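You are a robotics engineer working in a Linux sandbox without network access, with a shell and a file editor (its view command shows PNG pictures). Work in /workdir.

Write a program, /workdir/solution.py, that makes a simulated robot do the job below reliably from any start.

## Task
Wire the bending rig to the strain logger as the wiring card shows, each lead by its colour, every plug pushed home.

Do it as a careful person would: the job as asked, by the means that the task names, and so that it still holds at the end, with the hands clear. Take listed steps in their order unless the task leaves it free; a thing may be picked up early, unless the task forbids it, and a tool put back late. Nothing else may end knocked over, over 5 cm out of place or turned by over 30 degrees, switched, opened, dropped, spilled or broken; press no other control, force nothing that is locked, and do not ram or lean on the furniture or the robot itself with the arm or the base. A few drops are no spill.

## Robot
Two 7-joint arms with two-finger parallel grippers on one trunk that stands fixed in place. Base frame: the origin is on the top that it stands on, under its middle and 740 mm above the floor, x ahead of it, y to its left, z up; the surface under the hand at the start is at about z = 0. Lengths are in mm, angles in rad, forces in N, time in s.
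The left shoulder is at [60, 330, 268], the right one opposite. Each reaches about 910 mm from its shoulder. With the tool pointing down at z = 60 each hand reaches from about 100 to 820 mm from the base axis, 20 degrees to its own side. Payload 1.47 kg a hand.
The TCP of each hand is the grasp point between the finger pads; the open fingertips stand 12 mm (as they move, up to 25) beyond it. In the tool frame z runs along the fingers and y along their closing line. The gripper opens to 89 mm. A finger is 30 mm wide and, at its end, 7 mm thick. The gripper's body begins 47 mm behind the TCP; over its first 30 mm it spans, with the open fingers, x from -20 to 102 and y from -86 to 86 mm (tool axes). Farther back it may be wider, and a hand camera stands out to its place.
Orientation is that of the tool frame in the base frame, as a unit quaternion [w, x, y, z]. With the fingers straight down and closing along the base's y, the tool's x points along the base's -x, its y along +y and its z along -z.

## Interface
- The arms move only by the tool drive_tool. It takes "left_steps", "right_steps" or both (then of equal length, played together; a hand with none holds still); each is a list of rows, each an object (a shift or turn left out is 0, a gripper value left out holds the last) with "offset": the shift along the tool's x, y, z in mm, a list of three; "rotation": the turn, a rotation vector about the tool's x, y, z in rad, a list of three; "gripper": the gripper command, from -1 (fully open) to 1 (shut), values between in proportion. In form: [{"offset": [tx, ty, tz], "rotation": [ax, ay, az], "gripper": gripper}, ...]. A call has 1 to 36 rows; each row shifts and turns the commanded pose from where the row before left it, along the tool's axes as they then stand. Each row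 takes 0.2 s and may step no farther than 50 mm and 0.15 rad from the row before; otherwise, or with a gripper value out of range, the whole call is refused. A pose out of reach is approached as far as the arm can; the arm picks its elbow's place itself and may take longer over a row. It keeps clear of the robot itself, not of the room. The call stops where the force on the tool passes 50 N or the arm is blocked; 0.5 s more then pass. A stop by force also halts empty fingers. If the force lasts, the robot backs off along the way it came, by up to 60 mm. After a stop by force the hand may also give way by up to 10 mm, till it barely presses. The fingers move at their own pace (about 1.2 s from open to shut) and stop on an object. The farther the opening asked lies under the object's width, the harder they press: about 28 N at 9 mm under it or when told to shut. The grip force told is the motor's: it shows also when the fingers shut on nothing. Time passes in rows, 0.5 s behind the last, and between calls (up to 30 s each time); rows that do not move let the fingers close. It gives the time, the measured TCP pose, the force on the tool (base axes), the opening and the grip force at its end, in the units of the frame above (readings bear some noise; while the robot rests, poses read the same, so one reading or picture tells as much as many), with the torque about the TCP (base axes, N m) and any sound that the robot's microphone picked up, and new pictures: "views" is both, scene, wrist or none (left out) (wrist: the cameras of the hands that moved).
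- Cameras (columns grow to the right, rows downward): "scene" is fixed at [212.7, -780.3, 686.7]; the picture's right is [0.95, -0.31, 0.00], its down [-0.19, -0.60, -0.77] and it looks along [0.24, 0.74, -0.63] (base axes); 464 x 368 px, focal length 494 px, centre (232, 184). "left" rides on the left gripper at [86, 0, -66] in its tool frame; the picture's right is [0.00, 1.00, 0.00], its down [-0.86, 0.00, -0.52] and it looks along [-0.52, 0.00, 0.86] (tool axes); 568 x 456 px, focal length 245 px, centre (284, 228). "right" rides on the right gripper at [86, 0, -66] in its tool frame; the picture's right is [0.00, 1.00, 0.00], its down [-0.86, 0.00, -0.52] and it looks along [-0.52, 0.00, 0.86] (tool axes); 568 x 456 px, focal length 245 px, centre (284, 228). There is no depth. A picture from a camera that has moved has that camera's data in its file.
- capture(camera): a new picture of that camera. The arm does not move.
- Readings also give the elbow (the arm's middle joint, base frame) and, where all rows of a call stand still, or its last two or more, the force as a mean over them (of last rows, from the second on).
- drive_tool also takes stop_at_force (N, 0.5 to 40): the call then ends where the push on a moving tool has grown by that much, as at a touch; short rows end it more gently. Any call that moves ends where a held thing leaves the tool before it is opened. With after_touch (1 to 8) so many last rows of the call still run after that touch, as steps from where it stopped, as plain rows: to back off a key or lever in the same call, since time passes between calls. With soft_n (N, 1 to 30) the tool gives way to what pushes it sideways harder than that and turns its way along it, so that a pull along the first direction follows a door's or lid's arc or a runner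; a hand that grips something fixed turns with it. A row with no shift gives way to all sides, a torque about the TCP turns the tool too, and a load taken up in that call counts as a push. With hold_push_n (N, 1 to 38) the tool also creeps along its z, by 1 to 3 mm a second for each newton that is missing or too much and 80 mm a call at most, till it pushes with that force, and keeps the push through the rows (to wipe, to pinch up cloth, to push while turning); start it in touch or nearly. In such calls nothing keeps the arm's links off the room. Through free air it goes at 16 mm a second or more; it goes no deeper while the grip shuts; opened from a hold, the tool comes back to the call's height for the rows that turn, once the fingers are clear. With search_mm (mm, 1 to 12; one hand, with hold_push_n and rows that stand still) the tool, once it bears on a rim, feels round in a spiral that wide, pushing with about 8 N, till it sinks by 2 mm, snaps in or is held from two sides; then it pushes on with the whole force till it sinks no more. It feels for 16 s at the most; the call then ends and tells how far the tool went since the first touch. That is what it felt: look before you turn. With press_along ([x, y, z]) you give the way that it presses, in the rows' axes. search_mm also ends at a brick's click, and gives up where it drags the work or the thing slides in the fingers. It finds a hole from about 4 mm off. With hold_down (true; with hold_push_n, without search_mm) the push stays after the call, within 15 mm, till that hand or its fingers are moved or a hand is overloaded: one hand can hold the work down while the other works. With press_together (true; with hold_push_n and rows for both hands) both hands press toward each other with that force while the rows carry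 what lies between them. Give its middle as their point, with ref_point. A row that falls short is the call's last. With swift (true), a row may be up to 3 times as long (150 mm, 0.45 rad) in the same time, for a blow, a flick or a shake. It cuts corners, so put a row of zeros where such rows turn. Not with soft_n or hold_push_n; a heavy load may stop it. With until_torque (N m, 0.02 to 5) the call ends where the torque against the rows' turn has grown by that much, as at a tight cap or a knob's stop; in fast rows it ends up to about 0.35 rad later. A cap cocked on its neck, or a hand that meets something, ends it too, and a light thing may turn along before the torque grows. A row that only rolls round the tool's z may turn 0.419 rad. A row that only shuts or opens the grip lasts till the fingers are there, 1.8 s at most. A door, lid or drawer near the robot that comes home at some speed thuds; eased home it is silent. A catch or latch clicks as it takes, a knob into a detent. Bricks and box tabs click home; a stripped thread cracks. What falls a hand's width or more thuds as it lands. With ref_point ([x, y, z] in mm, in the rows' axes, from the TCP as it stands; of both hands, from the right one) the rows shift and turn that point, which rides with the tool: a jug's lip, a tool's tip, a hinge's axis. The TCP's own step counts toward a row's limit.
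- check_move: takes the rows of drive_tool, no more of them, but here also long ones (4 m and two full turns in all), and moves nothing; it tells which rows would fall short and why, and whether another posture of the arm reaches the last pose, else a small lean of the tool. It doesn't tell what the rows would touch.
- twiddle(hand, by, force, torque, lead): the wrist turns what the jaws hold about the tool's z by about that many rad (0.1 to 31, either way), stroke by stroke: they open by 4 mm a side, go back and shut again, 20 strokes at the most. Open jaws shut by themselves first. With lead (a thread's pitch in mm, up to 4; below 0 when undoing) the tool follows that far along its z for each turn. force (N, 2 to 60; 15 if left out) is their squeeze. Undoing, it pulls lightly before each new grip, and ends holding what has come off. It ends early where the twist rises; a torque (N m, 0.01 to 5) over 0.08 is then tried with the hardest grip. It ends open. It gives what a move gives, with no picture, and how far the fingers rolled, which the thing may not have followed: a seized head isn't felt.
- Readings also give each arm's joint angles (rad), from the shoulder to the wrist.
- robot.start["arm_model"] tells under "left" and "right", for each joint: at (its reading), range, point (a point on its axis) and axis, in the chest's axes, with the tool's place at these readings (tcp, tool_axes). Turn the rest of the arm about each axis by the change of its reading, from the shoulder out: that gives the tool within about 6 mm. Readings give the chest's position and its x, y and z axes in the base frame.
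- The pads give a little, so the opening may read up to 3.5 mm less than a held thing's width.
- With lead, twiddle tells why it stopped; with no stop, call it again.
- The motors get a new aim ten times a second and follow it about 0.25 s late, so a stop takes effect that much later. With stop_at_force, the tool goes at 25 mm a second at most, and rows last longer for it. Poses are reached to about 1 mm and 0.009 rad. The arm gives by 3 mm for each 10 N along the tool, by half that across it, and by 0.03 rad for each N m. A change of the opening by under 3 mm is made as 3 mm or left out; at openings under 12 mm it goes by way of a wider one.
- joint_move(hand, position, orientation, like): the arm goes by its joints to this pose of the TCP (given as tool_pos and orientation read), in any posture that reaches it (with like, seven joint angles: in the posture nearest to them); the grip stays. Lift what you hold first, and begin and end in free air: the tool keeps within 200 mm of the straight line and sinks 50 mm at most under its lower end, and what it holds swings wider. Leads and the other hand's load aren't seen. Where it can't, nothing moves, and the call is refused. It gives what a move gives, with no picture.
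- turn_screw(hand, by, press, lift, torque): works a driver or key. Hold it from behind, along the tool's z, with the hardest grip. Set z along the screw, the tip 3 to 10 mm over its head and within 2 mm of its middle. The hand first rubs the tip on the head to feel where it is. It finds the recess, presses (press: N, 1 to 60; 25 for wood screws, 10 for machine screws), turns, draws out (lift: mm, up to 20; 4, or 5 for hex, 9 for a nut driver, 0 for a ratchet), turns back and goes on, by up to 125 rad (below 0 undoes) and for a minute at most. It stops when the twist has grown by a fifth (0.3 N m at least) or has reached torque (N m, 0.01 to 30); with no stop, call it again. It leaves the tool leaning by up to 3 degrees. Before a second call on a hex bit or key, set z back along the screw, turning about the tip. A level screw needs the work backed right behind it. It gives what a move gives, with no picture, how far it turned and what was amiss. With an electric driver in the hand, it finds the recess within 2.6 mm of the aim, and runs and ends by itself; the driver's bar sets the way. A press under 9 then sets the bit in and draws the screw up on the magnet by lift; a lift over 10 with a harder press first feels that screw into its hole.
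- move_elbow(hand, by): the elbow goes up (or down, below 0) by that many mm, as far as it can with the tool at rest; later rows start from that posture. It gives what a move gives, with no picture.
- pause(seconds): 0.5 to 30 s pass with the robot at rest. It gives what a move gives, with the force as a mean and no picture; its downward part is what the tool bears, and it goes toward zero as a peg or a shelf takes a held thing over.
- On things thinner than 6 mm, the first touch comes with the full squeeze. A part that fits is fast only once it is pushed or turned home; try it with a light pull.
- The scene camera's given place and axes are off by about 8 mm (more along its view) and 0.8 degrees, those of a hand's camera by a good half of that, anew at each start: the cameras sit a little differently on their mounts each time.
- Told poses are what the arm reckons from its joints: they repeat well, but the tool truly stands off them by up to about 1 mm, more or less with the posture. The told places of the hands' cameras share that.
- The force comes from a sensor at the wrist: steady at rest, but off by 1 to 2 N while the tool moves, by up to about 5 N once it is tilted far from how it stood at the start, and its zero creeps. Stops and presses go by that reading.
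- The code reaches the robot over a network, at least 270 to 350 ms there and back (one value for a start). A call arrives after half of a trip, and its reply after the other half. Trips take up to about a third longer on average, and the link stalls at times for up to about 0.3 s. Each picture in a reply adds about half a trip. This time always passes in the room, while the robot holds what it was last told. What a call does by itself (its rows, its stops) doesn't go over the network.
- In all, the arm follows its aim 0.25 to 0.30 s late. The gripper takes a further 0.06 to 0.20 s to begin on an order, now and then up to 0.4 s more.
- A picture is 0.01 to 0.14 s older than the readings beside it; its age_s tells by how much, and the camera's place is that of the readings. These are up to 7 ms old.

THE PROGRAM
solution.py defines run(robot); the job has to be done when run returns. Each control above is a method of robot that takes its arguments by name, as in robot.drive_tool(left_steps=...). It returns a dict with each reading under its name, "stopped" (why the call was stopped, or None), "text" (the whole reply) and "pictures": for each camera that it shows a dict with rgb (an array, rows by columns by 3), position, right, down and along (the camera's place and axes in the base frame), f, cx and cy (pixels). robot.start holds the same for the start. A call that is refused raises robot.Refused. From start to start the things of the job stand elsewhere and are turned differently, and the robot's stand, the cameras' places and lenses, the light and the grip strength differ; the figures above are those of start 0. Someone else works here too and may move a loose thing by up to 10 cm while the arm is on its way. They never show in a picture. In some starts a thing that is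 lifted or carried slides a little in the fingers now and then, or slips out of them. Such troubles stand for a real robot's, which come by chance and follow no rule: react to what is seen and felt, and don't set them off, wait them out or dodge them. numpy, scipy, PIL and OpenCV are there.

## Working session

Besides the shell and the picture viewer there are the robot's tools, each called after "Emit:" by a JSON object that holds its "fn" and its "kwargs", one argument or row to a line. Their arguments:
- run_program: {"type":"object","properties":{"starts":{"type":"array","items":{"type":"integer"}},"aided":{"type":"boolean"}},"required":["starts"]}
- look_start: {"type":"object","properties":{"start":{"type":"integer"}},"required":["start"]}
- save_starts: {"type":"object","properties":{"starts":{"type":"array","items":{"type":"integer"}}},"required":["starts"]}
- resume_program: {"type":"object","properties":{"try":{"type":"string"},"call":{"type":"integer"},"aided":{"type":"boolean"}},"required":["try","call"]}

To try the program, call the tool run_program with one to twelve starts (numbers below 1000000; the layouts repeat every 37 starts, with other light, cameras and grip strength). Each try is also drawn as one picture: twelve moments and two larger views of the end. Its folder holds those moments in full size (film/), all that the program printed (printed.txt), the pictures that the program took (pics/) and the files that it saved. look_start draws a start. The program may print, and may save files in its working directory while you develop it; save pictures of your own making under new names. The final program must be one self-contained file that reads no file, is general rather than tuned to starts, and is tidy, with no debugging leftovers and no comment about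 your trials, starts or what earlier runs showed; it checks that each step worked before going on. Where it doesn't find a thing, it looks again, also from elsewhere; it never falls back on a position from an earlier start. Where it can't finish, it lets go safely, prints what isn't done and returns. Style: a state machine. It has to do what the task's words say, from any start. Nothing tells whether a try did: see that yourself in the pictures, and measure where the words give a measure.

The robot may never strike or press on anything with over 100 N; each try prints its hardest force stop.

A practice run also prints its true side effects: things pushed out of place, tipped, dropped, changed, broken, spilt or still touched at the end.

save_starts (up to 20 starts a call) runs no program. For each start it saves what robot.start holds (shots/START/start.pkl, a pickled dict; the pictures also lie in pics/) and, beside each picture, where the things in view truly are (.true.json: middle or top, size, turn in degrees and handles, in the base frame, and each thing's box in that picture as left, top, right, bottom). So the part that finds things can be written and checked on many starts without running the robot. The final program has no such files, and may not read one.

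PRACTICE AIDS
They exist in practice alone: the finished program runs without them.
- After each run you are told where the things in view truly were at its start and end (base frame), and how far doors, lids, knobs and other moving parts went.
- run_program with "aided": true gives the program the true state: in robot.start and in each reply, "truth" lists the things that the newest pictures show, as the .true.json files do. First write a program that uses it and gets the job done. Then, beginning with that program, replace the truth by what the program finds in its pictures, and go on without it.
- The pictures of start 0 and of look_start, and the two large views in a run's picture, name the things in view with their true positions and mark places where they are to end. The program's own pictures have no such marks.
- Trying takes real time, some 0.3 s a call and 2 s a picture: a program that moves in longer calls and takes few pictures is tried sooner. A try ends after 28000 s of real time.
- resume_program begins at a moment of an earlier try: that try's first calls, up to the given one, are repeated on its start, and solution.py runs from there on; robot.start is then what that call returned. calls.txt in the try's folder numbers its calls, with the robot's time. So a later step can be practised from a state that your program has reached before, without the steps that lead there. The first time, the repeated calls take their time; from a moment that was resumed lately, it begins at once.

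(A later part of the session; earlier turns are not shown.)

```bash
cd /workdir && cat parts/60_job.py
```

```text
# ---------------------------------------------------------------- the job

# Viewpoints of a hand: x, y toward its own side, z, yaw toward its own side and lean in degrees.
SEARCH_POINTS = ((300, 180, 220, 0, 25), (250, 140, 260, 0, 30), (340, 280, 240, 5, 25), (380, 120, 240, 0, 30))
SURVEY_POINTS = ((370, 200, 285, 0, -15), (320, 380, 250, 90, -10), (320, 200, 250, 80, -10), (300, 160, 230, 0, 8))
REST_POINT = (380, 240, 290, 0, 0)
# The same, but x and y count from the middle of the instrument's front.
CALIBRATION_POINTS = ((-110, 0, 170, 0, 20), (-75, 55, 110, -8, 30), (-80, -55, 110, 0, 30), (-110, -10, 125, 60, 15),
                      (-90, -100, 125, 45, 10), (-90, 0, 100, 30, 3), (-70, 20, 110, 0, 4))
# Where a pin feels for its hole: to the left of and above the place where the hole was seen.
PROBES = ((0, 0), (0, 1.5), (0, -1.5), (1.4, 0), (-1.4, 0), (0, 3), (0, -3), (1.3, 1.7), (-1.3, 1.7), (1.3, -1.7),
          (-1.3, -1.7), (0, 4.5), (0, -4.5), (2.8, 0.8), (-2.8, 0.8), (2.8, -0.8), (-2.8, -0.8))

CRUISE_HEIGHT = 110.0
HAUL_HEIGHT = 85.0
HOIST_HEIGHT = 570.0    # a lead that is held this high hangs free
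SNAG_FORCE = 9.0
ENTERED_GAP = 7.5       # a plug that shows less of its pin is in the hole
HOME_GAP = 1.7          # a plug that shows more of its pin is not home
NO_GRASP_RISK = 10.0    # in the units of a grasp's cost: of a plug that can't be taken where it lies
COVERED_RISK = 6.0      # and of one that will come under a finished lead
MOST_SETBACKS = 20      # for each lead
MOST_INTERRUPTIONS = 20


class State(Enum):
    FIND_INSTRUMENTS = auto()
    READ_CARD = auto()
    SURVEY = auto()
    CHOOSE = auto()
    SHIFT = auto()
    PICK = auto()
    CARRY = auto()
    INSERT = auto()
    PRESS_HOME = auto()
    UNPLUG = auto()
    HOIST = auto()
    PUT_DOWN = auto()
    INSPECT = auto()
    RECOVER = auto()
    FINISH = auto()


def viewpoint(hand, x, y, z, yaw, lean, instrument=None):
    side = SIDE[hand]
    if instrument is None:
        return Pose(np.array([x, side * y, z], float), tool_axes(side * deg(yaw), deg(lean)))
    return Pose(instrument.point(x, side * y, z), tool_axes(instrument.yaw + side * deg(yaw), deg(lean)))


class Job:
    """Each state is the method of its name, which returns the next state."""

    def __init__(self, robot):
        self.robot = robot
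        self.arms = Arms(robot)
        self.bench = Bench()
        self.chosen = []
        self.held = {}
        self.setbacks = Counter()
        self.awkward = None     # the end whose plug is to be shifted or unplugged
        self.shifts = Counter()  # of each end since the last plug went in
        self.interruptions = 0
        self.phantoms = []

    def run(self):
        state = State.FIND_INSTRUMENTS
        while state and self.interruptions <= MOST_INTERRUPTIONS + 5:
            trace('STATE', state.name)
            try:
                state = getattr(self, state.name.lower())()
            except (Interrupted, self.robot.Refused):
                self.interruptions += 1
                state = State.RECOVER
        self.report()

    # ------------------------------------------------------------ getting about

    def route(self, hand, goal, lowest=CRUISE_HEIGHT):
        """Up, across and down to goal, as high as it takes to pass over what stands between."""
        start = self.arms.pose(hand)
        opening, margin = (14, 25) if hand in self.held else (30, 12)
        half_turn = turn((wrist_turn(hand, goal.yaw) - wrist_turn(hand, start.yaw)) / 2 * UP)
        for floor in np.arange(lowest, 330, 15):
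            up, over = (pose.at_height(max(pose.pos[2], floor)) for pose in (start, goal))
            half = Pose(up.pos, half_turn @ up.axes).steps_to(Pose(over.pos, half_turn.T @ over.axes), 999, 9, 2)[0]
            if all(self.bench.clearance(pose, opening) > margin
                   for pose in [up, *up.steps_to(half, 20), *half.steps_to(over, 20)]):
                break
        return [up, half, over, goal]

    def travel(self, goals, openings=None):
        self.arms.move({hand: self.route(hand, goal) for hand, goal in goals.items()}, openings=openings)

    def haul(self, goals, lowest=HAUL_HEIGHT):
        """Travels with a lead: slowly, and no farther if its cord catches."""
        self.arms.move({hand: self.route(hand, goal, lowest) for hand, goal in goals.items()}, stop_at_force=SNAG_FORCE)

    def make_room(self, hand, poses):
        """Takes the other hand aside if it is near where this one will work."""
        other = OTHER[hand]
        needed = max(SIDE[other] * pose.pos[1] for pose in poses) + 300
        if other not in self.held and SIDE[other] * self.arms.pose(other).pos[1] < needed:
            aside = np.clip(needed + 30, 300, 640)
            self.travel({other: viewpoint(other, 420 - 0.3 * aside, aside, 300, 20, 0)})

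    def clear_above(self, pose):
        while self.bench.clearance(pose, 30) < 14:
            pose = pose.shifted(5 * UP)
        return pose

    def look_from(self, hand, pose, opening=20):
        self.make_room(hand, [pose])
        self.travel({hand: self.clear_above(pose)}, {hand: opening})
        return self.arms.look(hand)

    def let_go(self, hand, opening):
        self.held.pop(hand, None)
        self.arms.grip(hand, opening)
        self.arms.withdraw(hand, self.arms.pose(hand).shifted(45 * UP))

    def rise(self, hand):
        """Draws an empty hand slowly up. A cord that has caught on the fingers is given slack till it comes off."""
        arms, low = self.arms, self.arms.pose(hand)
        for opening in (0, 50, 0):
            if low.pos[2] > 220 or not arms.feel(hand, arms.pose(hand).at_height(230), gently=0):
                return
            slack = 40 * unit(arms.force(hand) * FLAT)
            trace('HOOKED', hand, arms.pose(hand).pos, arms.force(hand))
            arms.feel(hand, self.clear_above(arms.pose(hand).shifted(slack).at_height(60)), gently=0, force=SNAG_FORCE)
            arms.grip(hand, opening)

    def work_free(self, hand):
        """Takes an arm that has stuck at a joint's stop a little way to where it can rise again."""
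        pose = self.arms.pose(hand)
        outward = 40 * unit(pose.pos * FLAT - [SHOULDER[0], SIDE[hand] * SHOULDER[1], 0])
        for turned, shift in itertools.product(deg([0, 25, -25]), (0, outward)):
            goal = self.clear_above(Pose(pose.pos + shift + 20 * UP, tool_axes(pose.yaw + turned)))
            if self.arms.reaches(hand, [goal, goal.shifted(60 * UP)]):
                self.arms.feel(hand, goal, gently=0, force=SNAG_FORCE)
                trace('worked free', hand, turned, shift, self.arms.readings[hand + "_joint angles"])
                return

    # ------------------------------------------------------------ the instruments and the card

    def find_instruments(self):
        for hand in HANDS:
            if self.arms.readings[hand + "_joint angles"][6] > 0:
                self.arms.unwind(hand, viewpoint(hand, 330, 220, 320, 0, 0))
        greenness = {}
        for hand in HANDS:
            for point in SEARCH_POINTS:
                view = self.look_from(hand, viewpoint(hand, *point), FULL_OPENING)
                places = [place for rings, place in socket_rows(view) if rings.min() > 0.2 and SIDE[hand] * place[1] > 0]
                if places:
                    self.bench.instruments[hand] = Instrument("logger", places[0])
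                    greenness[hand] = front_greenness(view, places[0])
                    break
            else:
                return State.FINISH
        self.bench.instruments[max(greenness, key=greenness.get)].kind = "rig"
        for hand in HANDS:
            self.calibrate_hand(hand)
        return State.READ_CARD

    def calibrate_hand(self, hand):
        """Finds how the hand's camera sits, and where its instrument stands, from several views of the rings."""
        instrument, views, seen, miss = self.bench.instruments[hand], [], [], np.inf
        for point in CALIBRATION_POINTS:
            pose = self.clear_above(viewpoint(hand, *point, instrument))
            if self.arms.reaches(hand, self.route(hand, pose)):
                views.append(self.look_from(hand, pose))
                seen += ring_sightings(views[-1], instrument, range(SOCKETS), 12)
                if seen:
                    self.arms.mounts[hand], instrument.place, miss = calibrate(seen, instrument, self.arms.mounts[hand])
        trace('cal', hand, len(views), len(seen), miss, self.arms.mounts[hand] * [1, 1, 1, 57, 57, 57], instrument.place * [1, 1, 57.3])
        if len(seen) < 12 or miss > 0.8:
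            raise Interrupted("the sockets were not seen well")
        instrument.labels = label_pictures(views, instrument)

    def locate(self, view, instrument):
        free = self.bench.free_sockets(instrument)
        return track(view, instrument, free) or relocate(view, instrument, free)

    def check_instruments(self):
        """Looks for an instrument anew if none of the latest views shows it in its place."""
        for hand, instrument in self.bench.instruments.items():
            if not self.bench.in_place(instrument):
                for point in SEARCH_POINTS:
                    if self.locate(self.look_from(hand, viewpoint(hand, *point), FULL_OPENING), instrument):
                        break
                trace('PIC relocated', hand, instrument.place * [1, 1, 57.3])

    def read_card(self):
        """Reads the card from one place after another till two readings agree."""
        instruments = self.bench.instruments
        hand = next(hand for hand in HANDS if instruments[hand].kind == "logger")
        x, y = min(instruments[hand].place[0] + 70, 450), SIDE[hand] * instruments[hand].place[1]
        readings = []
        for back, aside, z, lean in ((40, 0, 330, 45), (0, 0, 340, 45), (0, -70, 380, 40), (20, 70, 380, 40),
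                                     (80, 0, 330, 48), (40, -200, 360, 42), (40, -300, 360, 42)):
            view = self.look_from(hand, viewpoint(hand, x - back, y + aside, z, 0, lean), FULL_OPENING)
            wiring, sureness = card_wiring(view, instruments.values())
            trace('PIC card', sureness)
            if sureness > 0.012:
                if wiring in readings:
                    self.bench.ends = [End(colour, instrument, sockets[instrument.kind], side)
                                       for colour, sockets in wiring.items() for side, instrument in instruments.items()]
                    trace('wiring', [(e.colour[0], e.socket) for e in self.bench.ends], dev_save(self))
                    return State.SURVEY
                readings.append(wiring)
        return State.FINISH

    # ------------------------------------------------------------ finding and choosing plugs

    def open_ends(self):
        return [end for end in self.bench.ends if not end.socketed and self.setbacks[end.colour] < MOST_SETBACKS]

    def survey(self):
        """Looks for the loose plugs from two places, and from further ones while any is missing."""
        wanted = Counter(end.colour for end in self.open_ends())
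        if not wanted:
            return State.INSPECT
        self.bench.views, sighted = [], {colour: [] for colour in wanted}
        for number, point in enumerate(SURVEY_POINTS):
            self.travel({hand: viewpoint(hand, *point) for hand in HANDS}, dict.fromkeys(HANDS, 20))
            for hand in HANDS:
                self.arms.raise_elbow(hand)
                view = self.arms.look(hand)
                trace('PIC survey')
                self.bench.views.append(view)
                for colour in wanted:
                    sighted[colour] += lying_plugs(view, colour, self.bench.solids(), view.pos, 380)
            best = {colour: self.likeliest(sighted[colour])[:count] for colour, count in wanted.items()}
            if number and all(len(best[colour]) == wanted[colour] and best[colour][-1].score > 0.62 for colour in wanted):
                break
        self.check_instruments()
        for colour, plugs in best.items():
            ends = [end for end in self.open_ends() if end.colour == colour]
            for end in ends:
                end.plug = max(plugs, key=lambda plug: SIDE[end.hand] * plug.along(60)[1], default=None)
                if end.plug and len(plugs) < len(ends) and SIDE[end.hand] * end.plug.along(60)[1] < 0:
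                    end.plug = None
            trace('seen', colour, [e.plug and (*e.plug.centre[:2].round().astype(int).tolist(), round(e.plug.yaw * 57.3), round(e.plug.score * 100)) for e in ends])
        return State.CHOOSE

    def likeliest(self, plugs):
        """The distinct plugs among these sightings that can be of one lead; those count less where none was found."""
        def credit(plug):
            return plug.score - 0.08 * sum(np.linalg.norm(plug.centre - spot) < 12 for spot in self.phantoms)

        plugs = [plug for plug in plugs if plug.score > 0.45 and not self.bench.behind_instruments(plug.centre)]
        plugs = distinct(sorted(plugs, key=credit, reverse=True))
        return [plug for plug in plugs if np.linalg.norm(plug.centre - plugs[0].centre) < LEAD_LENGTH + 25]

    def urgency(self, colour):
        """A lead that is begun or lies near the instruments goes early, one that has given trouble late."""
        ends = self.bench.lead(colour)
        distance = np.mean([self.bench.instrument_distance(end.plug.centre) for end in ends if end.plug])
        return 100 * any(end.socketed for end in ends) - 0.03 * distance - 4 * self.setbacks[colour]

    def choose(self):
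        """Has plugs shifted that lie badly or would come under a finished lead; then takes the next lead."""
        bench = self.bench
        lying = [end for end in self.open_ends() if end.plug]
        if not lying:
            return State.INSPECT
        bench.plan_order({end.colour: self.urgency(end.colour) for end in lying})
        first = bench.order[0]
        trace('lead', first, ''.join(c[0] for c in bench.order))
        grasps = []
        for end in sorted(lying, key=lambda end: (bench.order.index(end.colour), -bench.awkwardness(end))):
            if end.colour == first:
                grasp = self.first_in_reach(bench.barrel_grasps(end))
                trace('choose', end.colour, end.hand, grasp and (grasp.hand, grasp.opening, round(float(grasp.cost), 2)), bench.instrument_distance(end.plug.centre))
                if self.plan_shift(end, grasp.cost if grasp else NO_GRASP_RISK):
                    return State.SHIFT
                grasps += [grasp] if grasp else []
            elif self.shifts[end] < 3 and bench.covered(end, first) and self.plan_shift(end, COVERED_RISK):
                return State.SHIFT
        untaken = [end for end in bench.lead(first) if not end.socketed and end not in (grasp.end for grasp in grasps)]
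        if not grasps or untaken and self.setbacks[first] < 3:
            return self.after_setback(first)
        for end in untaken:
< truncated lines 287-466 >
...s held over its socket; a second hand waits aside if the sockets are close."""
        self.forget_lost()
        if not self.held:
            return State.PRESS_HOME if self.unfinished() else State.SURVEY
        for grasp in self.held.values():
            partner = self.bench.partner(grasp.end)
            if not (partner.socketed or partner.plug):
                return State.HOIST
            if grasp.tilt is None:
                self.choose_tilt(grasp)
        goals = {hand: self.over_socket(grasp) for hand, grasp in self.held.items()}
        first = next(iter(goals))
        if len(goals) == 2:
            second = goals[OTHER[first]]
            lacking = max(250 - (goals["left"].pos - goals["right"].pos)[1], 0)
            goals[OTHER[first]] = self.clear_above(second.shifted(-SIDE[first] * lacking * leftward(second.yaw)))
        else:
            self.make_room(first, goals.values())
        try:
            self.haul(goals)
        except Interrupted:
            trace('SNAG', [self.arms.force(h) for h in goals], [self.arms.pose(h).pos for h in goals])
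            self.arms.call("pause", seconds=0.5)
            self.forget_lost()
            if len(self.held) == len(goals):
                self.give_back()
            return State.CARRY
        return State.INSERT

    def give_back(self):
        """Lays a lead that has caught on something back where it was taken."""
        self.haul({hand: grasp.pose.shifted(10 * UP) for hand, grasp in self.held.items()}, lowest=0)
        for grasp in list(self.held.values()):
            self.note_miss(grasp)
            self.set_down(grasp)

    def fit_to_insert(self, view, grasp):
        """Whether the right plug is held, with no other cord, and so that the hand can bring it to its seat."""
        seat, colour = grasp.end.seat(), grasp.end.colour
        hand = grasp.pose_for(seat.centre, seat.yaw, grasp.tilt).to_base(gripper_surface(14))
        plug = Plug(view.tool.to_base(grasp.plug.centre), view.tool.axes @ grasp.plug.axis)
        trace('fit', plug_colour(view, plug), fouled(view, colour, plug), self.bench.instrument_distance(hand).min())
        return (plug_colour(view, plug) == colour and not fouled(view, colour, plug)
                and grasp.plug.centre[2] < FINGERTIP + 0.5 and self.bench.instrument_distance(hand).min() > -6)

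    def gap(self, grasp):
        """How far the tip of a held plug's pin is from where it will be when the plug is home."""
        tip = self.arms.pose(grasp.hand).to_base(grasp.plug.along(PIN_TIP))
        return grasp.end.gap(tip) + PIN_TIP

    def enter_hole(self, grasp):
        """Feels for the hole with the pin, where it should be and then round about; True if the pin is in."""
        arms, hand, instrument = self.arms, grasp.hand, grasp.end.instrument
        arms.move({hand: [self.before_socket(grasp, 14).at_height(arms.pose(hand).pos[2] - 10),
                          self.before_socket(grasp, 7)]}, 10)
        for left, up in PROBES[:5 + 6 * grasp.tries]:
            offset = left * leftward(instrument.yaw) + up * UP
            arms.move({hand: [self.before_socket(grasp, 4).shifted(offset)]})
            arms.feel(hand, self.before_socket(grasp, BARREL_END - PIN_TIP).shifted(offset), gently=20, force=6)
            gap = self.gap(grasp)
            trace('feel', (left, up), gap, arms.force(hand))
            if gap > ENTERED_GAP and "snap" not in arms.heard:
                gap -= arms.push(hand, instrument.inward, most=9.5, room=gap - ENTERED_GAP)[1]
            if gap < ENTERED_GAP or "snap" in arms.heard:
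                return True
            trace('RIM', gap)
            arms.move({hand: [arms.pose(hand).shifted((self.gap(grasp) - 20) * instrument.inward)]}, 3)
        return False

    def insert(self):
        """Checks the socket's place and the hold on the plug, feels the pin into the hole and pushes it home."""
        arms = self.arms
        self.forget_lost()
        if not self.held:
            return State.CARRY
        hand, grasp = next(iter(self.held.items()))
        end, view = grasp.end, arms.look(hand)
        expected = end.seat().centre
        located = self.locate(view, end.instrument)
        seen = held_plug(view, grasp.taken)
        trace('PIC held', end.colour, hand, 'track', located, end.seat().centre - expected, 'hold', grasp.taken.centre, 'seen', seen.centre, np.degrees(np.arcsin(seen.axis[2])), seen.score, 'gap', arms.opening(hand), dev_hold(end.colour, arms.pose(hand)))
        grasp.plug = seen if seen.score > 0.38 and grasp.tries % 2 == 0 else grasp.taken
        if np.linalg.norm(end.seat().centre - expected) > 8:
            return State.CARRY
        if not self.fit_to_insert(view, grasp):
            self.setbacks[end.colour] += 2
            return State.PUT_DOWN
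        arms.heard = ""
        if not (located and self.enter_hole(grasp)):
            self.setbacks[end.colour] += 1
            grasp.tries += 1
            return State.CARRY if grasp.tries < 3 else State.PUT_DOWN
        if "snap" not in arms.heard:
            arms.push(hand, end.instrument.inward, most=22, room=np.clip(self.gap(grasp), 3, 10) + 0.5)
        end.socketed, end.home, end.plug = True, "snap" in arms.heard, None
        self.shifts.clear()
        trace('INSERTED', end.colour, end.hand, end.home, arms.force(hand))
        self.let_go(hand, 26)
        return State.CARRY

    def look_at_socket(self, end, aside=0):
        """A view from above the socket; None if the instrument is not to be found in it."""
        left = end.instrument.socket_offset(end.socket) + aside
        outward = max(15 - np.degrees(wrist_room(end.hand, end.seat(), 0)), 0)
        pose = viewpoint(end.hand, -20, SIDE[end.hand] * left + outward, 140, outward, 0, end.instrument)
        view = self.look_from(end.hand, pose, 70)
        return view if self.locate(view, end.instrument) else None

    def press_home(self):
        """Presses a plug that did not snap in from behind, where it can't slide through the fingers."""
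        end = self.unfinished()[0]
        self.setbacks[end.colour] += 2
        plug = self.look_at_plug(end)
        if not plug:
            return State.CARRY
        gap = end.gap(plug.centre)
        if end.presses >= 2 and gap > HOME_GAP:
            self.awkward = end
            return State.UNPLUG
        end.presses += 1
        if self.grip_socketed(end, plug, BOOT_GRIP_POINT) > 5:
            force, _ = self.push_steadied(end, plug.axis, most=37, room=gap + 5)
            end.home = "snap" in self.arms.heard or force > 30 and gap < HOME_GAP
            trace('PRESSED', end.colour, end.hand, end.home, force)
        self.let_go(end.hand, 24)
        return State.CARRY

    def unplug(self):
        """Draws a plug out again: one that will not go home, or one whose lead's other plug is out of reach."""
        arms, end = self.arms, self.awkward
        hand, end.presses = end.hand, 0
        plug = self.look_at_plug(end)
        if not plug:
            return State.CARRY
        if self.grip_socketed(end, plug, GRIP_POINT) > 11:
            pose = arms.pose(hand)
            self.hold(Grasp(end, "barrel", hand, pose, 26, 0, tilt=0.0), plug)
            if self.push_steadied(end, -plug.axis, most=30, room=16)[1] > 14:
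                end.socketed = end.home = False
                arms.withdraw(hand, pose.shifted(-30 * plug.axis))
                trace('UNPLUGGED', end.colour, hand, arms.opening(hand))
                return State.PUT_DOWN if self.bench.partner(end).socketed else State.HOIST
        self.let_go(hand, 24)
        return State.CARRY

    def look_at_plug(self, end):
        """The plug in that end's socket. If there is none to be seen, that is looked into."""
        view = self.look_at_socket(end)
        plug = view and socketed_plug(view, end.colour, end.seat())
        trace('PIC press', end.colour, end.hand, plug and end.gap(plug.centre))
        if not plug:
            self.judge(end)
        return plug

    def grip_socketed(self, end, plug, grip_point):
        """Shuts the fingers on a plug in its socket and returns their opening; 0 if they did not get there."""
        axes = tool_axes(plug.yaw, GRIP_LEAN, self.bench.tilts(end, end.hand)[0])
        pose = Pose.placing(grip_point, plug.centre, axes)
        self.travel({end.hand: pose.shifted(40 * UP - 3 * plug.axis)}, {end.hand: 24})
        return 0 if self.arms.feel(end.hand, pose, gently=0, force=6) else self.arms.grip(end.hand, 0)

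    def push_steadied(self, end, way, most, room):
        """Pushes or pulls a socketed plug while the other hand keeps the light logger from sliding."""
        other = OTHER[end.hand]
        clear = end.instrument.kind == "logger" and self.steady(other, end)
        self.arms.heard = ""
        outcome = self.arms.push(end.hand, way, most, room)
        if clear:
            self.arms.withdraw(other, clear)
        return outcome

    def steady(self, hand, end):
        """Holds the logger down near that end's socket. Returns the pose to withdraw to, or None."""
        logger, side = end.instrument, SIDE[hand]
        axes = tool_axes(logger.yaw + side * np.pi / 2, deg(-38))
        for aside, depth in ((55, 65), (80, 75), (110, 85)):
            left = np.clip(logger.socket_offset(end.socket) + side * aside, -125, 125)
            pose = Pose.placing(np.array([-15, 0, FINGERTIP]), logger.point(depth, left, LOGGER_HEIGHT), axes)
            near, clear = pose.shifted(15 * UP), pose.shifted(15 * UP - 90 * axes[:, 2])
            way = [*self.route(hand, clear), near]
            if self.arms.reaches(hand, [*way, pose]):
                self.arms.move({hand: way}, 25, {hand: 25})
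                if self.arms.feel(hand, pose.shifted(-8 * UP), gently=20):
                    self.arms.hold_down(hand, 25)
                trace('STEADY', aside, self.arms.pose(hand).pos - pose.pos, self.arms.force(hand))
                return clear
        trace('NO STEADY')
        return None

    def hoist(self):
        """Lifts a lead by one plug till the other hangs clear of all that it lay among, and lays it out afresh."""
        hand, grasp = next(iter(self.held.items()))
        grasp.end, far = sorted(self.bench.lead(grasp.end.colour), key=lambda end: end.hand != hand)
        self.setbacks[far.colour] += 2
        far.plug, side = None, SIDE[hand]
        spots = np.array([(x, -side * 50, PLUG_RADIUS) for x in range(140, 281, 10)])
        x = spots[np.argmin(self.bench.place_costs(far, spots, np.full(len(spots), -side * np.pi / 2))
                            + self.bench.dangers(far, spots)), 0]
        top = viewpoint(hand, x, 50, HOIST_HEIGHT, 90, 0)
        self.make_room(hand, [top])
        with suppress(Interrupted):
            self.haul({hand: top})
        trace('PIC hoisted', hand, self.arms.pose(hand).pos, self.arms.force(hand), self.arms.call("capture", camera="scene") and '')
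        self.haul_to_free_place(grasp, np.array([290, side * 430, 0]))
        self.set_down(grasp)
        return State.CARRY

    def put_down(self):
        """Lays one held plug in a free place, to be taken afresh."""
        self.forget_lost()
        if self.held:
            hand, grasp = next(iter(self.held.items()))
            try:
                if grasp.tilt is not None:
                    self.haul_to_free_place(grasp, grasp.end.seat().along(-120))
            finally:
                self.set_down(grasp)
        return State.CARRY

    def haul_to_free_place(self, grasp, near):
        """Brings a held plug over the best place about that point, with its pin toward the hand's side."""
        yaw = SIDE[grasp.hand] * deg(75)
        grasp.end.plug = Plug(near * FLAT + PLUG_RADIUS * UP, heading(yaw))
        grasp.pose = grasp.pose_for(grasp.end.plug.centre, yaw)
        goal = self.clear_above(grasp.pose.shifted(self.bench.best_shift(grasp, grasp.end)[0] + 55 * UP))
        self.make_room(grasp.hand, [goal])
        self.haul({grasp.hand: goal})

    def recover(self):
        """After a move that went wrong: frees the wrists, has what is held laid down and draws the hands up."""
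        for hand in HANDS:
            if hand not in self.held:
                self.arms.grip(hand, max(self.arms.opening(hand), 24))
            if self.arms.at_stop(hand):
                self.work_free(hand)
        if self.held:
            return State.PUT_DOWN
        for hand in HANDS:
            self.rise(hand)
            pose = self.arms.pose(hand)
            self.arms.feel(hand, pose.shifted(60 * unit(viewpoint(hand, *REST_POINT).pos - pose.pos)), gently=0)
        if self.interruptions > MOST_INTERRUPTIONS:
            return State.FINISH
        return State.CARRY if self.bench.ends else State.FIND_INSTRUMENTS

    # ------------------------------------------------------------ the end

    def inspect(self):
        """Looks at every socket, more closely if it is not as believed, and takes up again what is amiss."""
        for hand in HANDS:
            ends = sorted((end for end in self.bench.ends if end.hand == hand), key=lambda end: end.socket)
            for group in (ends[:3], ends[3:]):
                view = self.look_at_socket(group[1])
                trace('PIC inspect', hand, bool(view))
                for end in group:
                    if not self.as_believed(view, end):
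                        self.judge(end)
        if self.unfinished():
            return State.PRESS_HOME
        return self.after_setback(self.open_ends()[0].colour) if self.open_ends() else State.FINISH

    @staticmethod
    def as_believed(view, end):
        plug = view and socketed_plug(view, end.colour, end.seat())
        trace('  seat', end.colour, end.home, plug and end.gap(plug.centre), plug and plug.score)
        return end.home and end.gap(plug.centre) < HOME_GAP if plug else not end.socketed

    def judge(self, end):
        """Settles by closer looks whether a doubtful plug is home, only started or not in its socket."""
        views = list(filter(None, (self.look_at_socket(end, aside) for aside in (-12, 12))))
        gaps = [end.gap(plug.centre) for view in views if (plug := socketed_plug(view, end.colour, end.seat()))]
        trace('judge', end.colour, end.hand, len(views), gaps)
        if views:
            end.socketed = bool(gaps)
            end.home = end.home and end.socketed and np.mean(gaps) < HOME_GAP

    def finish(self):
        if self.bench.instruments:
            self.travel({hand: viewpoint(hand, *REST_POINT) for hand in HANDS})
        return None

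    def report(self):
        if not self.bench.ends:
            print("Not done: no lead is plugged in, as the instruments or the wiring card could not be made out.")
        for end in self.bench.ends:
            if not end.home:
                print(f"Not done: the {end.colour} lead is not home in socket {end.socket + 1} of the {end.instrument.kind}.")


def run(robot):
    Job(robot).run()
```

```bash
cd /workdir && sed -n 280,470p parts/60_job.py
```

```text
                grasps += [grasp] if grasp else []
            elif self.shifts[end] < 3 and bench.covered(end, first) and self.plan_shift(end, COVERED_RISK):
                return State.SHIFT
        untaken = [end for end in bench.lead(first) if not end.socketed and end not in (grasp.end for grasp in grasps)]
        if not grasps or untaken and self.setbacks[first] < 3:
            return self.after_setback(first)
        for end in untaken:
            end.plug = None     # its lead is hoisted by the other plug
        apart = sum(SIDE[grasp.hand] * grasp.pose.pos[1] for grasp in grasps)
        self.chosen = grasps if apart > 280 and all(grasp.hand == grasp.end.hand for grasp in grasps) else grasps[:1]
        return State.PICK

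    def after_setback(self, colour):
        """A plug of that lead can't be had. It is sought again; then the other plug is drawn out to hoist it by."""
        self.setbacks[colour] += 3
        self.awkward = next((end for end in self.bench.lead(colour) if end.socketed), None)
        return State.UNPLUG if self.awkward and 6 <= self.setbacks[colour] <= 15 else State.SURVEY

    def hover(self, grasp):
        return self.clear_above(grasp.pose.shifted(70 * UP))

    def first_in_reach(self, grasps):
        """The best grasp that the arm gets to. Doubtful ones count only once the lead has given trouble."""
        return next((grasp for grasp in grasps[:8] if grasp.cost < max(self.setbacks[grasp.end.colour] - 5, 4.5)
                     and self.arms.reaches(grasp.hand, [*self.route(grasp.hand, self.hover(grasp)), grasp.pose])), None)

    def plan_shift(self, end, risk):
        """Chooses a grasp on a plug, its cord or the lead's other plug to move it by, if that lessens its risk."""
        bench, partner = self.bench, self.bench.partner(end)
        if risk < 1 + self.shifts[end]:
            return False
        choices = bench.end_grasps(end), bench.cord_grasps(end), bench.end_grasps(partner) if partner.plug else []
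        awkwardness, profits = bench.awkwardness(end), {}
        for grasp in filter(None, map(self.first_in_reach, choices)):
            unexplained = max(4 * risk - awkwardness, 0) * (grasp.end is end)
            share = (bench.best_shift(grasp, end)[1] + unexplained - 4) / max(awkwardness, 4 * risk)
            profits[grasp] = risk * min(share, 1) - (grasp.cost - 1) - (grasp.end is partner) - 0.3 * self.shifts[end]
        trace('shift options', end.colour, end.hand, round(float(awkwardness)), [(g.kind, g.end.hand[0], g.hand[0], round(float(g.cost), 1), round(float(c), 1)) for g, c in profits.items()])
        best = max(profits, key=profits.get, default=None)
        self.awkward, self.chosen = end, [best]
        return bool(best) and profits[best] > min(10 - self.setbacks[end.colour], 0) * (risk == NO_GRASP_RISK)

    # ------------------------------------------------------------ taking hold

    def approach(self):
        if len(self.chosen) == 1:
            self.make_room(self.chosen[0].hand, [self.chosen[0].pose])
        self.travel({grasp.hand: self.hover(grasp) for grasp in self.chosen},
                    {grasp.hand: grasp.opening for grasp in self.chosen})

    def look_closer(self, grasp):
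        """The grasp, corrected by a look from just above; None if the plug is not there any more."""
        end, view = grasp.end, self.arms.look(grasp.hand)
        plugs = [plug for plug in lying_plugs(view, end.colour, self.bench.solids(), end.plug.centre, 50)
                 if plug.score > 0.42]
        trace('PIC close', end.colour, grasp.hand, [((p.centre - end.plug.centre)[:2], round(wrap(p.yaw - end.plug.yaw) * 57), round(p.score * 100)) for p in plugs[:2]])
        if not plugs:
            self.phantoms.append(end.plug.centre)
            return None
        end.plug = max(plugs, key=lambda plug: plug.score - 0.004 * np.linalg.norm(plug.along(15) - end.plug.along(15)))
        self.bench.views.append(view)
        options = self.bench.barrel_grasps(end) if grasp.kind == "barrel" else self.bench.end_grasps(end)
        return next((option for option in options if option.hand == grasp.hand
                     and abs(wrap(option.pose.yaw - grasp.pose.yaw)) < deg(40)), None)

    def take(self, grasp):
        """Feels its way down and shuts the fingers; True if they then hold what they should, just off the table."""
        arms, hand, width = self.arms, grasp.hand, GRIP_WIDTH[grasp.kind]
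        arms.move({hand: [self.hover(grasp)]}, 15, {hand: grasp.opening})
        touched = arms.feel(hand, grasp.pose.shifted(-4 * UP), gently=14)
        trace('down', grasp.end.colour, hand, grasp.kind, 'cost', grasp.cost, 'touched', touched, 'off', arms.pose(hand).pos - grasp.pose.pos, arms.force(hand))
        if arms.pose(hand).pos[2] - grasp.pose.pos[2] < {"barrel": 4.0, "ends": 7.0, "cord": 2.0}[grasp.kind]:
            arms.move({hand: [arms.pose(hand).shifted(0.8 * touched * UP)]})
            gap = arms.grip(hand, width - 4 if grasp.kind == "ends" else 0)
            trace('gap', gap, arms.force(hand), arms.pose(hand).pos[2])
            if max(width - 3, 1.2) < gap < width + 1.3:
                self.hold(grasp, grasp.end.plug)
                arms.move({hand: [grasp.pose.shifted(7 * UP)]}, 4)
                return True
        self.let_go(hand, grasp.opening)
        self.rise(hand)
        return False

    def hold(self, grasp, plug):
        """Notes that the hand, where it stands, has taken hold of that plug."""
        pose = grasp.pose = self.arms.pose(grasp.hand)
        grasp.plug = grasp.taken = Plug(pose.to_tool(plug.centre) * [1, 0, 1], unit(plug.axis @ pose.axes * [1, 0, 1]))
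        self.held[grasp.hand] = grasp

    def note_miss(self, grasp):
        self.bench.missed.append(grasp)
        self.setbacks[grasp.end.colour] += 1

    def count_shift(self):
        self.shifts[self.awkward] += 1
        self.setbacks[self.awkward.colour] += self.shifts[self.awkward] > 3

    def shift(self):
        """Moves a plug that can't be taken by its barrel, or would be in the way, to a better place."""
        self.approach()
        arms, grasp = self.arms, self.chosen[0]
        hand = grasp.hand
        if grasp.kind == "ends":
            grasp = self.look_closer(grasp)
        if not grasp or not self.take(grasp):
            self.note_miss(self.chosen[0])
            return State.SURVEY
        self.count_shift()
        move = self.bench.best_shift(grasp, self.awkward)[0]
        lift = (55 if self.bench.crosses_arch(grasp, move) else 14) * UP
        trace('shift by', move, 'from', grasp.pose.pos, 'lift', lift[2])
        self.make_room(hand, [grasp.pose.shifted(move)])
        way = [grasp.pose.shifted(stage + lift) for stage in (0, *detours(grasp, move))]
        if arms.drive(arms.rows({hand: way}, 5), stop_at_force=6):
            trace('CAUGHT', arms.pose(hand).pos, arms.force(hand))
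            self.note_miss(grasp)
            arms.move({hand: arms.pose(hand).steps_to(grasp.pose.shifted(7 * UP), 30)[:1]}, 10)
        self.set_down(grasp)
        return State.SURVEY

    def set_down(self, grasp):
        """Lowers what is held straight to the table and leaves it there."""
        self.arms.feel(grasp.hand, self.arms.pose(grasp.hand).at_height(grasp.pose.pos[2] + 1), gently=8)
        self.let_go(grasp.hand, grasp.opening)
        self.rise(grasp.hand)

    def pick(self):
        """Takes both plugs of a lead before lifting either, so that neither is dragged about."""
        self.approach()
        for planned in self.chosen:
            grasp = self.look_closer(planned)
            if not grasp or not self.take(grasp):
                self.note_miss(planned)
                for other in list(self.held.values()):
                    self.set_down(other)
                return State.SURVEY
        self.draw_clear()
        return State.CARRY

    def draw_clear(self):
        """Backs the held plugs' pins from under any cord, lifts them and brings them in front of the instruments."""
        ways = {}
        for hand, grasp in self.held.items():
            instrument, pose = grasp.end.instrument, self.arms.pose(hand)
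            backed = pose.shifted(-22 * heading(pose.yaw))
            if self.bench.clearance(backed, 14) > 4 and self.arms.reaches(hand, [backed]):
                pose = backed
            out = -max(instrument.local(pose.pos)[0] + 55, 0) * instrument.inward
            ways[hand] = [pose, pose.shifted(40 * UP), pose.shifted(40 * UP + out)]
        self.arms.move(ways, stop_at_force=SNAG_FORCE)

    # ------------------------------------------------------------ plugging in

    def forget_lost(self):
        for hand, grasp in list(self.held.items()):
            if self.arms.opening(hand) < GRIP_WIDTH[grasp.kind] - 3:
                trace('LOST', hand, grasp.end.colour, self.arms.opening(hand))
                self.setbacks[grasp.end.colour] += 1
                grasp.end.plug = None
                self.let_go(hand, 26)

    def before_socket(self, grasp, distance):
        seat = grasp.end.seat()
        return grasp.pose_for(seat.along(BARREL_END - PIN_TIP - distance), seat.yaw, grasp.tilt)

    def over_socket(self, grasp):
        """Where a held plug waits and is looked at; on every other try nearer the instrument's middle."""
        instrument = grasp.end.instrument
        aside = -55 * (grasp.tries % 2) * np.sign(instrument.socket_offset(grasp.end.socket)) * leftward(instrument.yaw)
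        return self.clear_above(self.before_socket(grasp, 30).shifted(aside).at_height(CRUISE_HEIGHT))

    def choose_tilt(self, grasp):
        """Takes the best tilt with which the arm gets to the socket and away again."""
        tilts = self.bench.tilts(grasp.end, grasp.hand)
        for grasp.tilt in [*tilts[:3], tilts[0]]:
            home = self.before_socket(grasp, BARREL_END - PIN_TIP)
            if self.arms.reaches(grasp.hand, [*self.route(grasp.hand, self.over_socket(grasp)), home, home.shifted(60 * UP)]):
                break
        trace('tilt', grasp.end.colour, grasp.hand, np.degrees(grasp.tilt), np.degrees(tilts[:3]))

    def unfinished(self):
        """The plugs that are in their sockets but not home."""
        return [end for end in self.bench.ends
                if end.socketed and not end.home and self.setbacks[end.colour] < MOST_SETBACKS + 4]

    def carry(self):
        """Brings what is held over its socket; a second hand waits aside if the sockets are close."""
        self.forget_lost()
        if not self.held:
            return State.PRESS_HOME if self.unfinished() else State.SURVEY
        for grasp in self.held.values():
```

```bash
cd /workdir && cat parts/45_bench.py
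```

```text
# ---------------------------------------------------------------- planning

P_POCKET, P_ARCH, P_BOX, P_COL, P_ROOM = 25, 4, 78, 195, 50
GRIP_LEAN = deg(4)                              # keeps the hand's body off the logger
GRIP_POINT = np.array([-7.0, 0.0, 20.0])        # where the barrel's middle sits in the fingers
BOOT_GRIP_POINT = np.array([-32.5, 0.0, 18.0])  # the same, when they hold the boot behind it
GRIP_WIDTH = {"barrel": 2 * PLUG_RADIUS, "ends": 2 * BARREL_END, "cord": 2 * CORD_RADIUS}


@dataclass(eq=False)
class End:
    """One end of a lead and the socket that it belongs in."""
    colour: str
    instrument: Instrument
    socket: int
    hand: str               # the one on the instrument's side
    socketed: bool = False  # its pin is in the socket
    home: bool = False      # and it is pushed all the way
    plug: Plug = None       # where it was last seen lying
    presses: int = 0        # on its boot, since it was put in

    def seat(self):
        inward = self.instrument.inward
        return Plug(self.instrument.socket(self.socket) - BARREL_END * inward, inward)

    def gap(self, centre):
        """How far a plug with its middle there is from being home."""
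        return (self.seat().centre - centre) @ self.instrument.inward


@dataclass(eq=False)
class Grasp:
    """A hold on a plug's barrel, on the barrel's two ends or on the cord behind it."""
    end: End
    kind: str
    hand: str
    pose: Pose
    opening: float
    cost: float
    behind: float = 0.0     # how far along the lead from the plug's middle
    taken: Plug = None      # the plug in the tool frame, as it was when the fingers shut
    plug: Plug = None       # and as it is now believed to be
    tilt: float = None      # of the hand about the plug, at the socket
    tries: int = 0          # to find the hole

    @property
    def spot(self):
        return self.pose.to_base(FINGERTIP * UP) * FLAT

    def pose_for(self, centre, yaw, tilt=0.0):
        """The pose that puts the held plug there, level."""
        lean = np.arctan2(self.plug.axis[2], -self.plug.axis[0])
        return Pose.placing(self.plug.centre, centre, tool_axes(yaw, lean, tilt))


def wrist_turn(hand, yaw):
    """The tool's yaw, counted from the middle of what that wrist can turn."""
    return wrap(yaw - SIDE[hand] * np.pi / 2)


def shoulder_distance(hand, points):
    return np.hypot(points[..., 0] - SHOULDER[0], points[..., 1] - SIDE[hand] * SHOULDER[1])


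def comfortable(hand, pose):
    """Whether the pose is well clear of the arm's joint limits, of the trunk and of both columns."""
    points = pose.to_base([(0, 0, -150), (100, 0, -80), (0, 0, FINGERTIP)])
    wrist, camera, tips = shoulder_distance(hand, points)
    return (180 < wrist < 720 and camera > 115 and tips > 95 and points[0, 0] > 95
            and shoulder_distance(OTHER[hand], points[0]) > 200 and abs(wrist_turn(hand, pose.yaw)) < deg(112))


def detours(grasp, moves):
    """The stages of each move of a grasp: along a straight line, but bent round that arm's column."""
    stages = np.multiply.outer(np.linspace(0, 1, 9), moves)
    outward = grasp.spot + stages - [SHOULDER[0], SIDE[grasp.hand] * SHOULDER[1], 0]
    distances = np.linalg.norm(outward, axis=-1, keepdims=True)
    least = np.minimum(np.linspace(distances[0], distances[-1], 9), 195)
    return (stages + np.maximum(least - distances, 0) * unit(outward))[1:]


def wrist_room(hand, seat, tilt):
    """About how far the last joint is from its stop, which it meets when the hand points away from the shoulder."""
    bearing = np.arctan2(seat.centre[1] - SIDE[hand] * SHOULDER[1], seat.centre[0] - SHOULDER[0])
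    return SIDE[hand] * (seat.yaw - bearing - 2 * tilt)


def level_distance(points, line):
    """From each point to the nearest point of a line, as seen from above."""
    return np.linalg.norm(points[..., None, :2] - line[:, :2], axis=-1).min(axis=-1, initial=999)


def enclosed(points, line):
    """Whether each point lies within the line, closed end to end, as seen from above."""
    outline = line[:, :2].astype(np.float32)
    return np.array([cv2.pointPolygonTest(outline, point[:2].tolist(), False) > 0 for point in points])


class Bench:
    """What is known of the things on the table, and the choice of grasps and places among them."""

    def __init__(self):
        self.instruments = {}
        self.ends = []
        self.views = []
        self.missed = []    # grasps that did not work
        self.order = ()     # the colours of the leads still to do

    def lead(self, colour):
        return [end for end in self.ends if end.colour == colour]

    def partner(self, end):
        return next(other for other in self.lead(end.colour) if other is not end)

    def seated(self, but=None):
        return [end.seat() for end in self.ends if end.socketed and end is not but]

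    def lying(self, but):
        return [end.plug for end in self.ends if end.plug and end is not but]

    def free_sockets(self, instrument):
        return [end.socket for end in self.ends if end.instrument is instrument and not end.socketed]

    def solids(self):
        return ([block for each in self.instruments.values() for block in each.corners()]
                + [plug.corners() for plug in self.seated()])

    def in_place(self, instrument):
        """Whether any of the latest views shows the instrument's labels or its plugs where they should be."""
        ends = [end for end in self.ends if end.instrument is instrument and end.socketed]
        return any(track(view, replace(instrument), self.free_sockets(instrument))
                   or 2 * sum(bool(socketed_plug(view, end.colour, end.seat())) for end in ends) > len(ends)
                   for view in self.views)

    def arch(self, colour):
        """Points along the bow that a lead makes in front of the instruments once both its plugs are in."""
        a, b = (end.seat() for end in self.lead(colour))
        t = np.linspace(0, 1, 50)
        blend = np.column_stack([(1 - t) ** 3, 3 * t * (1 - t) ** 2, 3 * t * t * (1 - t), t ** 3])
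        for reach in range(40, 400, 10):
            bow = blend @ [*a.along([-BOOT_END, -reach]), *b.along([-reach, -BOOT_END])]
            if np.linalg.norm(np.diff(bow, axis=0), axis=1).sum() > CORD_LENGTH - 10:
                break
        return np.array([a.centre, *bow, b.centre])

    def finished(self):
        return [colour for colour in COLOURS if all(end.socketed for end in self.lead(colour))]

    def earlier(self, colour):
        """The leads that will be finished when that one's turn comes."""
        return [*self.finished(), *itertools.takewhile(lambda other: other != colour, self.order)]

    def arches(self):
        return np.reshape([self.arch(colour) for colour in self.finished()], (-1, 3))

    def overhang(self, centres, colours):
        """How much the bows of these leads would hinder a grasp in each of the places."""
        return np.max([0 * centres[:, 0], *(np.maximum(46 - level_distance(centres, arch), 0) + P_POCKET * enclosed(centres, arch)
                                            for arch in map(self.arch, colours))], axis=0)

    def covered(self, end, colour):
        """Whether that lead's bow would hinder taking this end's plug, or shifting it if it lies badly."""
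        centres = end.plug.centre[None]
        room = 36 + min(self.cramping(end, centres, end.plug.yaw)[0], P_ROOM)
        return level_distance(centres, self.arch(colour))[0] < room or enclosed(centres, self.arch(colour))[0]

    def behind_instruments(self, point):
        return min(self.instruments.values(), key=lambda each: each.distance(point)).local(point)[0] > 105

    def instrument_distance(self, points):
        return np.min([each.distance(points) for each in self.instruments.values()], axis=0, initial=999)

    @staticmethod
    def plug_clearance(pose, opening, plugs):
        if not plugs:
            return 999.0
        stations, radii = np.array([(-22, 4), (-10, 7.5), (-3, 7), (3, 7), (10, 7.5), (21, 1.5), (27, 1.5)]).T
        points = pose.to_tool([plug.along(stations) for plug in plugs])
        return min((block_distance(points, low, high) - radii).min() for low, high in gripper_blocks(opening))

    def clearance(self, pose, opening, but=None):
        """The room between the hand and all that is fixed: the instruments and the plugs in them."""
        return min(self.instrument_distance(pose.to_base(gripper_surface(round(opening)))).min(),
                   self.plug_clearance(pose, opening, self.seated(but)))

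    def tilts(self, end, hand):
        """Tilts of the hand at that end's socket, the best for its wrist and the other instrument's corner first."""
        seat = end.seat()

        def cost(tilt):
            pose = Pose.placing(GRIP_POINT, seat.along(-6), tool_axes(seat.yaw, GRIP_LEAN, tilt))
            lacking = max(4 - self.clearance(pose, 26, but=end), 0)
            return abs(tilt) + 2 * max(deg(22) - wrist_room(hand, seat, tilt), 0) + 0.3 * lacking

        return sorted(deg(np.arange(-25, 26, 5)), key=cost)

    # ------------------------------------------------------------ grasps

    def other_leads(self, colour, points):
        """Whether every view that shows a point has a lead of another colour there."""
        taken, shown = np.ones(points.shape[:-1], bool), np.zeros(points.shape[:-1], bool)
        for view in self.views:
            visible = view.sample(view.unhidden, points) > 0.99
            taken &= (view.sample(view.other_leads[colour], points) > 0.3) | ~visible
            shown |= visible
        return taken & shown

    def clutter(self, colour, footprints):
        """For each footprint, the shares of it with other cords on the table and in the air."""
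        points = footprints[:, :, None] * FLAT + np.outer([3, 14, 22, 30, 38, 46], UP)
        taken = self.other_leads(colour, points)
        return taken[..., 0].mean(axis=1), taken[..., 1:].any(axis=-1).mean(axis=1)

    def rated(self, end, kind, options):
        """The options (hand, pose, opening, cost, ...) that have room, as grasps, the best first."""
        grasps, arches = [], self.arches()
        for hand, pose, opening, cost, *more in options:
            if not comfortable(hand, pose) or min(self.clearance(pose.shifted(lift * UP), opening)
                                                  for lift in (0, 15, 30)) < 4:
                continue
            between = np.linspace(-opening / 2, opening / 2, 8)
            under = np.outer([-1, 1], opening / 2 + np.linspace(1, 7, 4)).ravel()
            low, high = self.clutter(end.colour, pose.to_base(
                [[(x, y, FINGERTIP) for x in np.linspace(-15, 15, 11) for y in strip] for strip in (between, under)]))
            tangle = low @ {"barrel": (6, 4), "ends": (0.5, 0.5), "cord": (25, 10)}[kind] + high @ (10, 4)
            cost += tangle * (2.5 if level_distance(pose.pos, arches) < 45 else 1)
            cost += 0.5 * max(2 - self.plug_clearance(pose, opening, self.lying(but=end)), 0)
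            cost += 2 * sum(miss.kind == kind and np.linalg.norm(miss.pose.pos - pose.pos) < 20 for miss in self.missed)
            grasps.append(Grasp(end, kind, hand, pose, opening, cost, *more))
        return sorted(grasps, key=lambda grasp: grasp.cost)

    def barrel_grasps(self, end):
        """Grasps from which the plug can be pushed in: across the barrel, the camera behind it."""
        axes = tool_axes(end.plug.yaw, GRIP_LEAN)
        return self.rated(end, "barrel", [
            (hand, Pose.placing(GRIP_POINT + [along, aside, 0], end.plug.centre, axes), opening,
             cost + 0.1 * abs(along) + 1.5 * (hand != end.hand))
            for hand in HANDS for along in (0, -4)
            for opening, aside, cost in ((26, 0, 0), (23, 1.5, 0.1), (23, -1.5, 0.1), (20, 0, 0.3))])

    def end_grasps(self, end):
        """Grasps along the plug, for which the hand needs little room beside it."""
        return self.rated(end, "ends", [
            (hand, Pose.placing(np.array([aside, 0, FINGERTIP + 1]), end.plug.centre,
                                tool_axes(end.plug.yaw + way * np.pi / 2, deg(lean))), 42,
             1 + 0.03 * abs(lean) + 0.05 * abs(aside) + (hand != end.hand))
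            for hand in HANDS for way in (1, -1) for lean, aside in (*itertools.product((0, 12, 24, -12), (0, -6)), (34, 4))])

    def cord_grasps(self, end):
        """Pinches of the cord where it shows plainly."""
        traces = [follow_cord(view, end.colour, end.plug, 320) for view in self.views]
        points, shown = max(traces, key=lambda found: found[1].mean() + found[1][:10].mean())
        options = []
        for k in range(5, len(points) - 3, 2):
            if shown[k - 3:k + 4].min() > 0.45 and shown[:k].mean() > 0.5:
                run = points[k - 3] - points[k + 3]
                middle = points[k - 2:k + 3].mean(axis=0) * FLAT
                options += [(hand, Pose.placing(FINGERTIP * UP, middle, tool_axes(np.arctan2(run[1], run[0]) + flip)),
                             18, 2 + 0.02 * k + 0.3 * (hand != end.hand), BOOT_END + (k + 1) * CORD_STRIDE)
                            for hand in HANDS for flip in (0, np.pi)]
        return self.rated(end, "cord", options)

    # ------------------------------------------------------------ places

    def cramping(self, end, centres, yaws):
        """How much room the hand would lack to take that end's plug by its barrel in each of these places."""
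        cameras = centres - 95 * heading(yaws) + 65 * UP
        return np.maximum([2 * (P_BOX - self.instrument_distance(centres)), 2 * (45 - self.instrument_distance(cameras)),
                           0.3 * (70 + end.instrument.local(centres)[:, 0]), P_COL - shoulder_distance(end.hand, centres),
                           0.3 * (170 - centres[:, 0]), -0.5 * SIDE[end.hand] * centres[:, 1]], 0).sum(axis=0)

    def place_costs(self, end, centres, yaws):
        """How awkward these places would be for that end's plug, with the other leads counted in."""
        centres = centres * FLAT + PLUG_RADIUS * UP
        spots = np.array([(a, b) for a in np.linspace(-27, 15, 8) for b in np.linspace(-22, 22, 11)])
        low, high = self.clutter(end.colour, centres[:, None] + spots[:, :1] * heading(yaws)[:, None]
                                 + spots[:, 1:] * leftward(yaws)[:, None])
        crowding = sum(np.maximum(2 * (32 - plug.distance(centres)), 0) for plug in self.lying(but=end))
        return (self.cramping(end, centres, yaws) + self.overhang(centres, self.earlier(end.colour))
                + crowding + 90 * low + 120 * high)

    def dangers(self, end, centres):
        """How near these places are to an instrument's foot or side, the robot, the table's edge or a finished lead."""
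        return np.maximum([3 * (28 - self.instrument_distance(centres)), 15 + end.instrument.local(centres)[:, 0],
                           165 - shoulder_distance(end.hand, centres), 115 - centres[:, 0],
                           3 * (np.abs(centres[:, 1]) - 475), P_ARCH * (32 - level_distance(centres, self.arches()))], 0).sum(axis=0)

    def awkwardness(self, end):
        centres = end.plug.centre[None]
        return (self.place_costs(end, centres, np.array([end.plug.yaw])) + self.dangers(end, centres))[0]

    def plan_order(self, urgency):
        """Orders the leads, each with its urgency, so that the least shifting keeps loose plugs from under the bows.

        A lead's two plugs can be moved toward the instruments one by one, but along the lead only together.
        """
        sideways, forward = np.mgrid[-180:181:15, -120:121:15]
        moves = np.column_stack([forward.ravel(), sideways.ravel(), np.zeros(forward.size)])
        effort = 6 * (sideways != 0) + 0.05 * np.abs(sideways) + 12 * (forward != 0) + 0.1 * np.abs(forward)
        costs, overhangs = {}, {}
        for end in (end for end in self.ends if end.plug):
            centres = end.plug.centre + moves
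            costs[end] = effort.ravel() + self.cramping(end, centres, end.plug.yaw) + self.dangers(end, centres)
            overhangs[end] = {colour: self.overhang(centres, [colour]) for colour in COLOURS}

        @lru_cache(maxsize=None)
        def trouble(colour, earlier):
            totals = [costs[end] + np.max([0 * costs[end], *map(overhangs[end].get, earlier)], axis=0)
                      for end in self.lead(colour) if end.plug]
            return np.reshape(totals, (-1, *effort.shape)).min(axis=2).sum(axis=0).min()

        finished, planned = frozenset(self.finished()), tuple(colour for colour in self.order if colour in urgency)
        self.order = min(itertools.permutations(urgency), key=lambda order: 10 * (order != planned) + sum(
            trouble(colour, finished.union(order[:rank])) + rank * urgency[colour] for rank, colour in enumerate(order)))

    @staticmethod
    def outcomes(end, grasp, moves):
        """Where that end's plug comes to lie, and how turned, for each move of a grasp; and how far it is pushed.

        A short piece of cord is stiff. A long one draws the plug after it once taut, and pushes it only if straight.
        """
        start = end.plug.centre * FLAT
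        distance = np.linalg.norm(start - grasp.spot)
        length = max(grasp.behind if end is grasp.end else LEAD_LENGTH - grasp.behind, distance)
        stiff = np.clip((200 - length) / 170, 0, 1)
        trail = start - grasp.spot - moves
        pulled = np.maximum(np.linalg.norm(trail, axis=1) - length, 0) * (1 - stiff)
        pushed = np.maximum(distance - np.linalg.norm(trail, axis=1), 0) * (1 - stiff)
        shove = 0.6 * np.exp((distance - length) / 25) * unit(start - grasp.spot)
        pointing = end.plug.axis + pulled[:, None] / 60 * unit(trail)
        return (start + stiff * moves - pulled[:, None] * unit(trail) + np.outer(pushed, shove),
                np.arctan2(pointing[:, 1], pointing[:, 0]), pushed)

    def best_shift(self, grasp, target):
        """The move of a grasp on a lead that leaves the target's plug in the best place, and what is gained by it."""
        moves = np.array([0 * UP, *(length * heading(deg(way)) for length in (*range(24, 120, 10), *range(130, 290, 20))
                                    for way in range(0, 360, 12))])
        costs = np.zeros(len(moves))
        for end in self.lead(target.colour):
            if end.plug:
                centres, yaws, pushed = self.outcomes(end, grasp, moves)
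                awkward = self.place_costs(end, centres, yaws)
                costs += awkward if end is target else 0.6 * np.minimum(awkward, 60)
                costs += 0.2 * pushed + self.dangers(end, centres)
            elif end.socketed:
                spans = np.linalg.norm(grasp.spot + moves - end.seat().centre, axis=1)
                costs[spans > max(LEAD_LENGTH - 60 - grasp.behind, spans[0])] = np.inf
        efforts = (0.14 * np.linalg.norm(moves, axis=1) + 18 * self.crosses_arch(grasp, moves)
                   + 0.5 * self.overhang(grasp.spot + moves, self.finished()))
        for k in np.argsort(costs + efforts)[:np.isfinite(costs).sum()]:
            if k and all(comfortable(grasp.hand, pose) and self.clearance(pose, grasp.opening) > 4
                         for pose in map(grasp.pose.shifted, detours(grasp, moves[k]))):
                return moves[k], costs[0] - costs[k]
        return 0 * UP, -np.inf

    def crosses_arch(self, grasp, moves):
        """Whether the fingers would sweep a finished lead on each of these moves."""
        return level_distance(grasp.spot + detours(grasp, moves)[1:], self.arches()).min(axis=0) < 30
```

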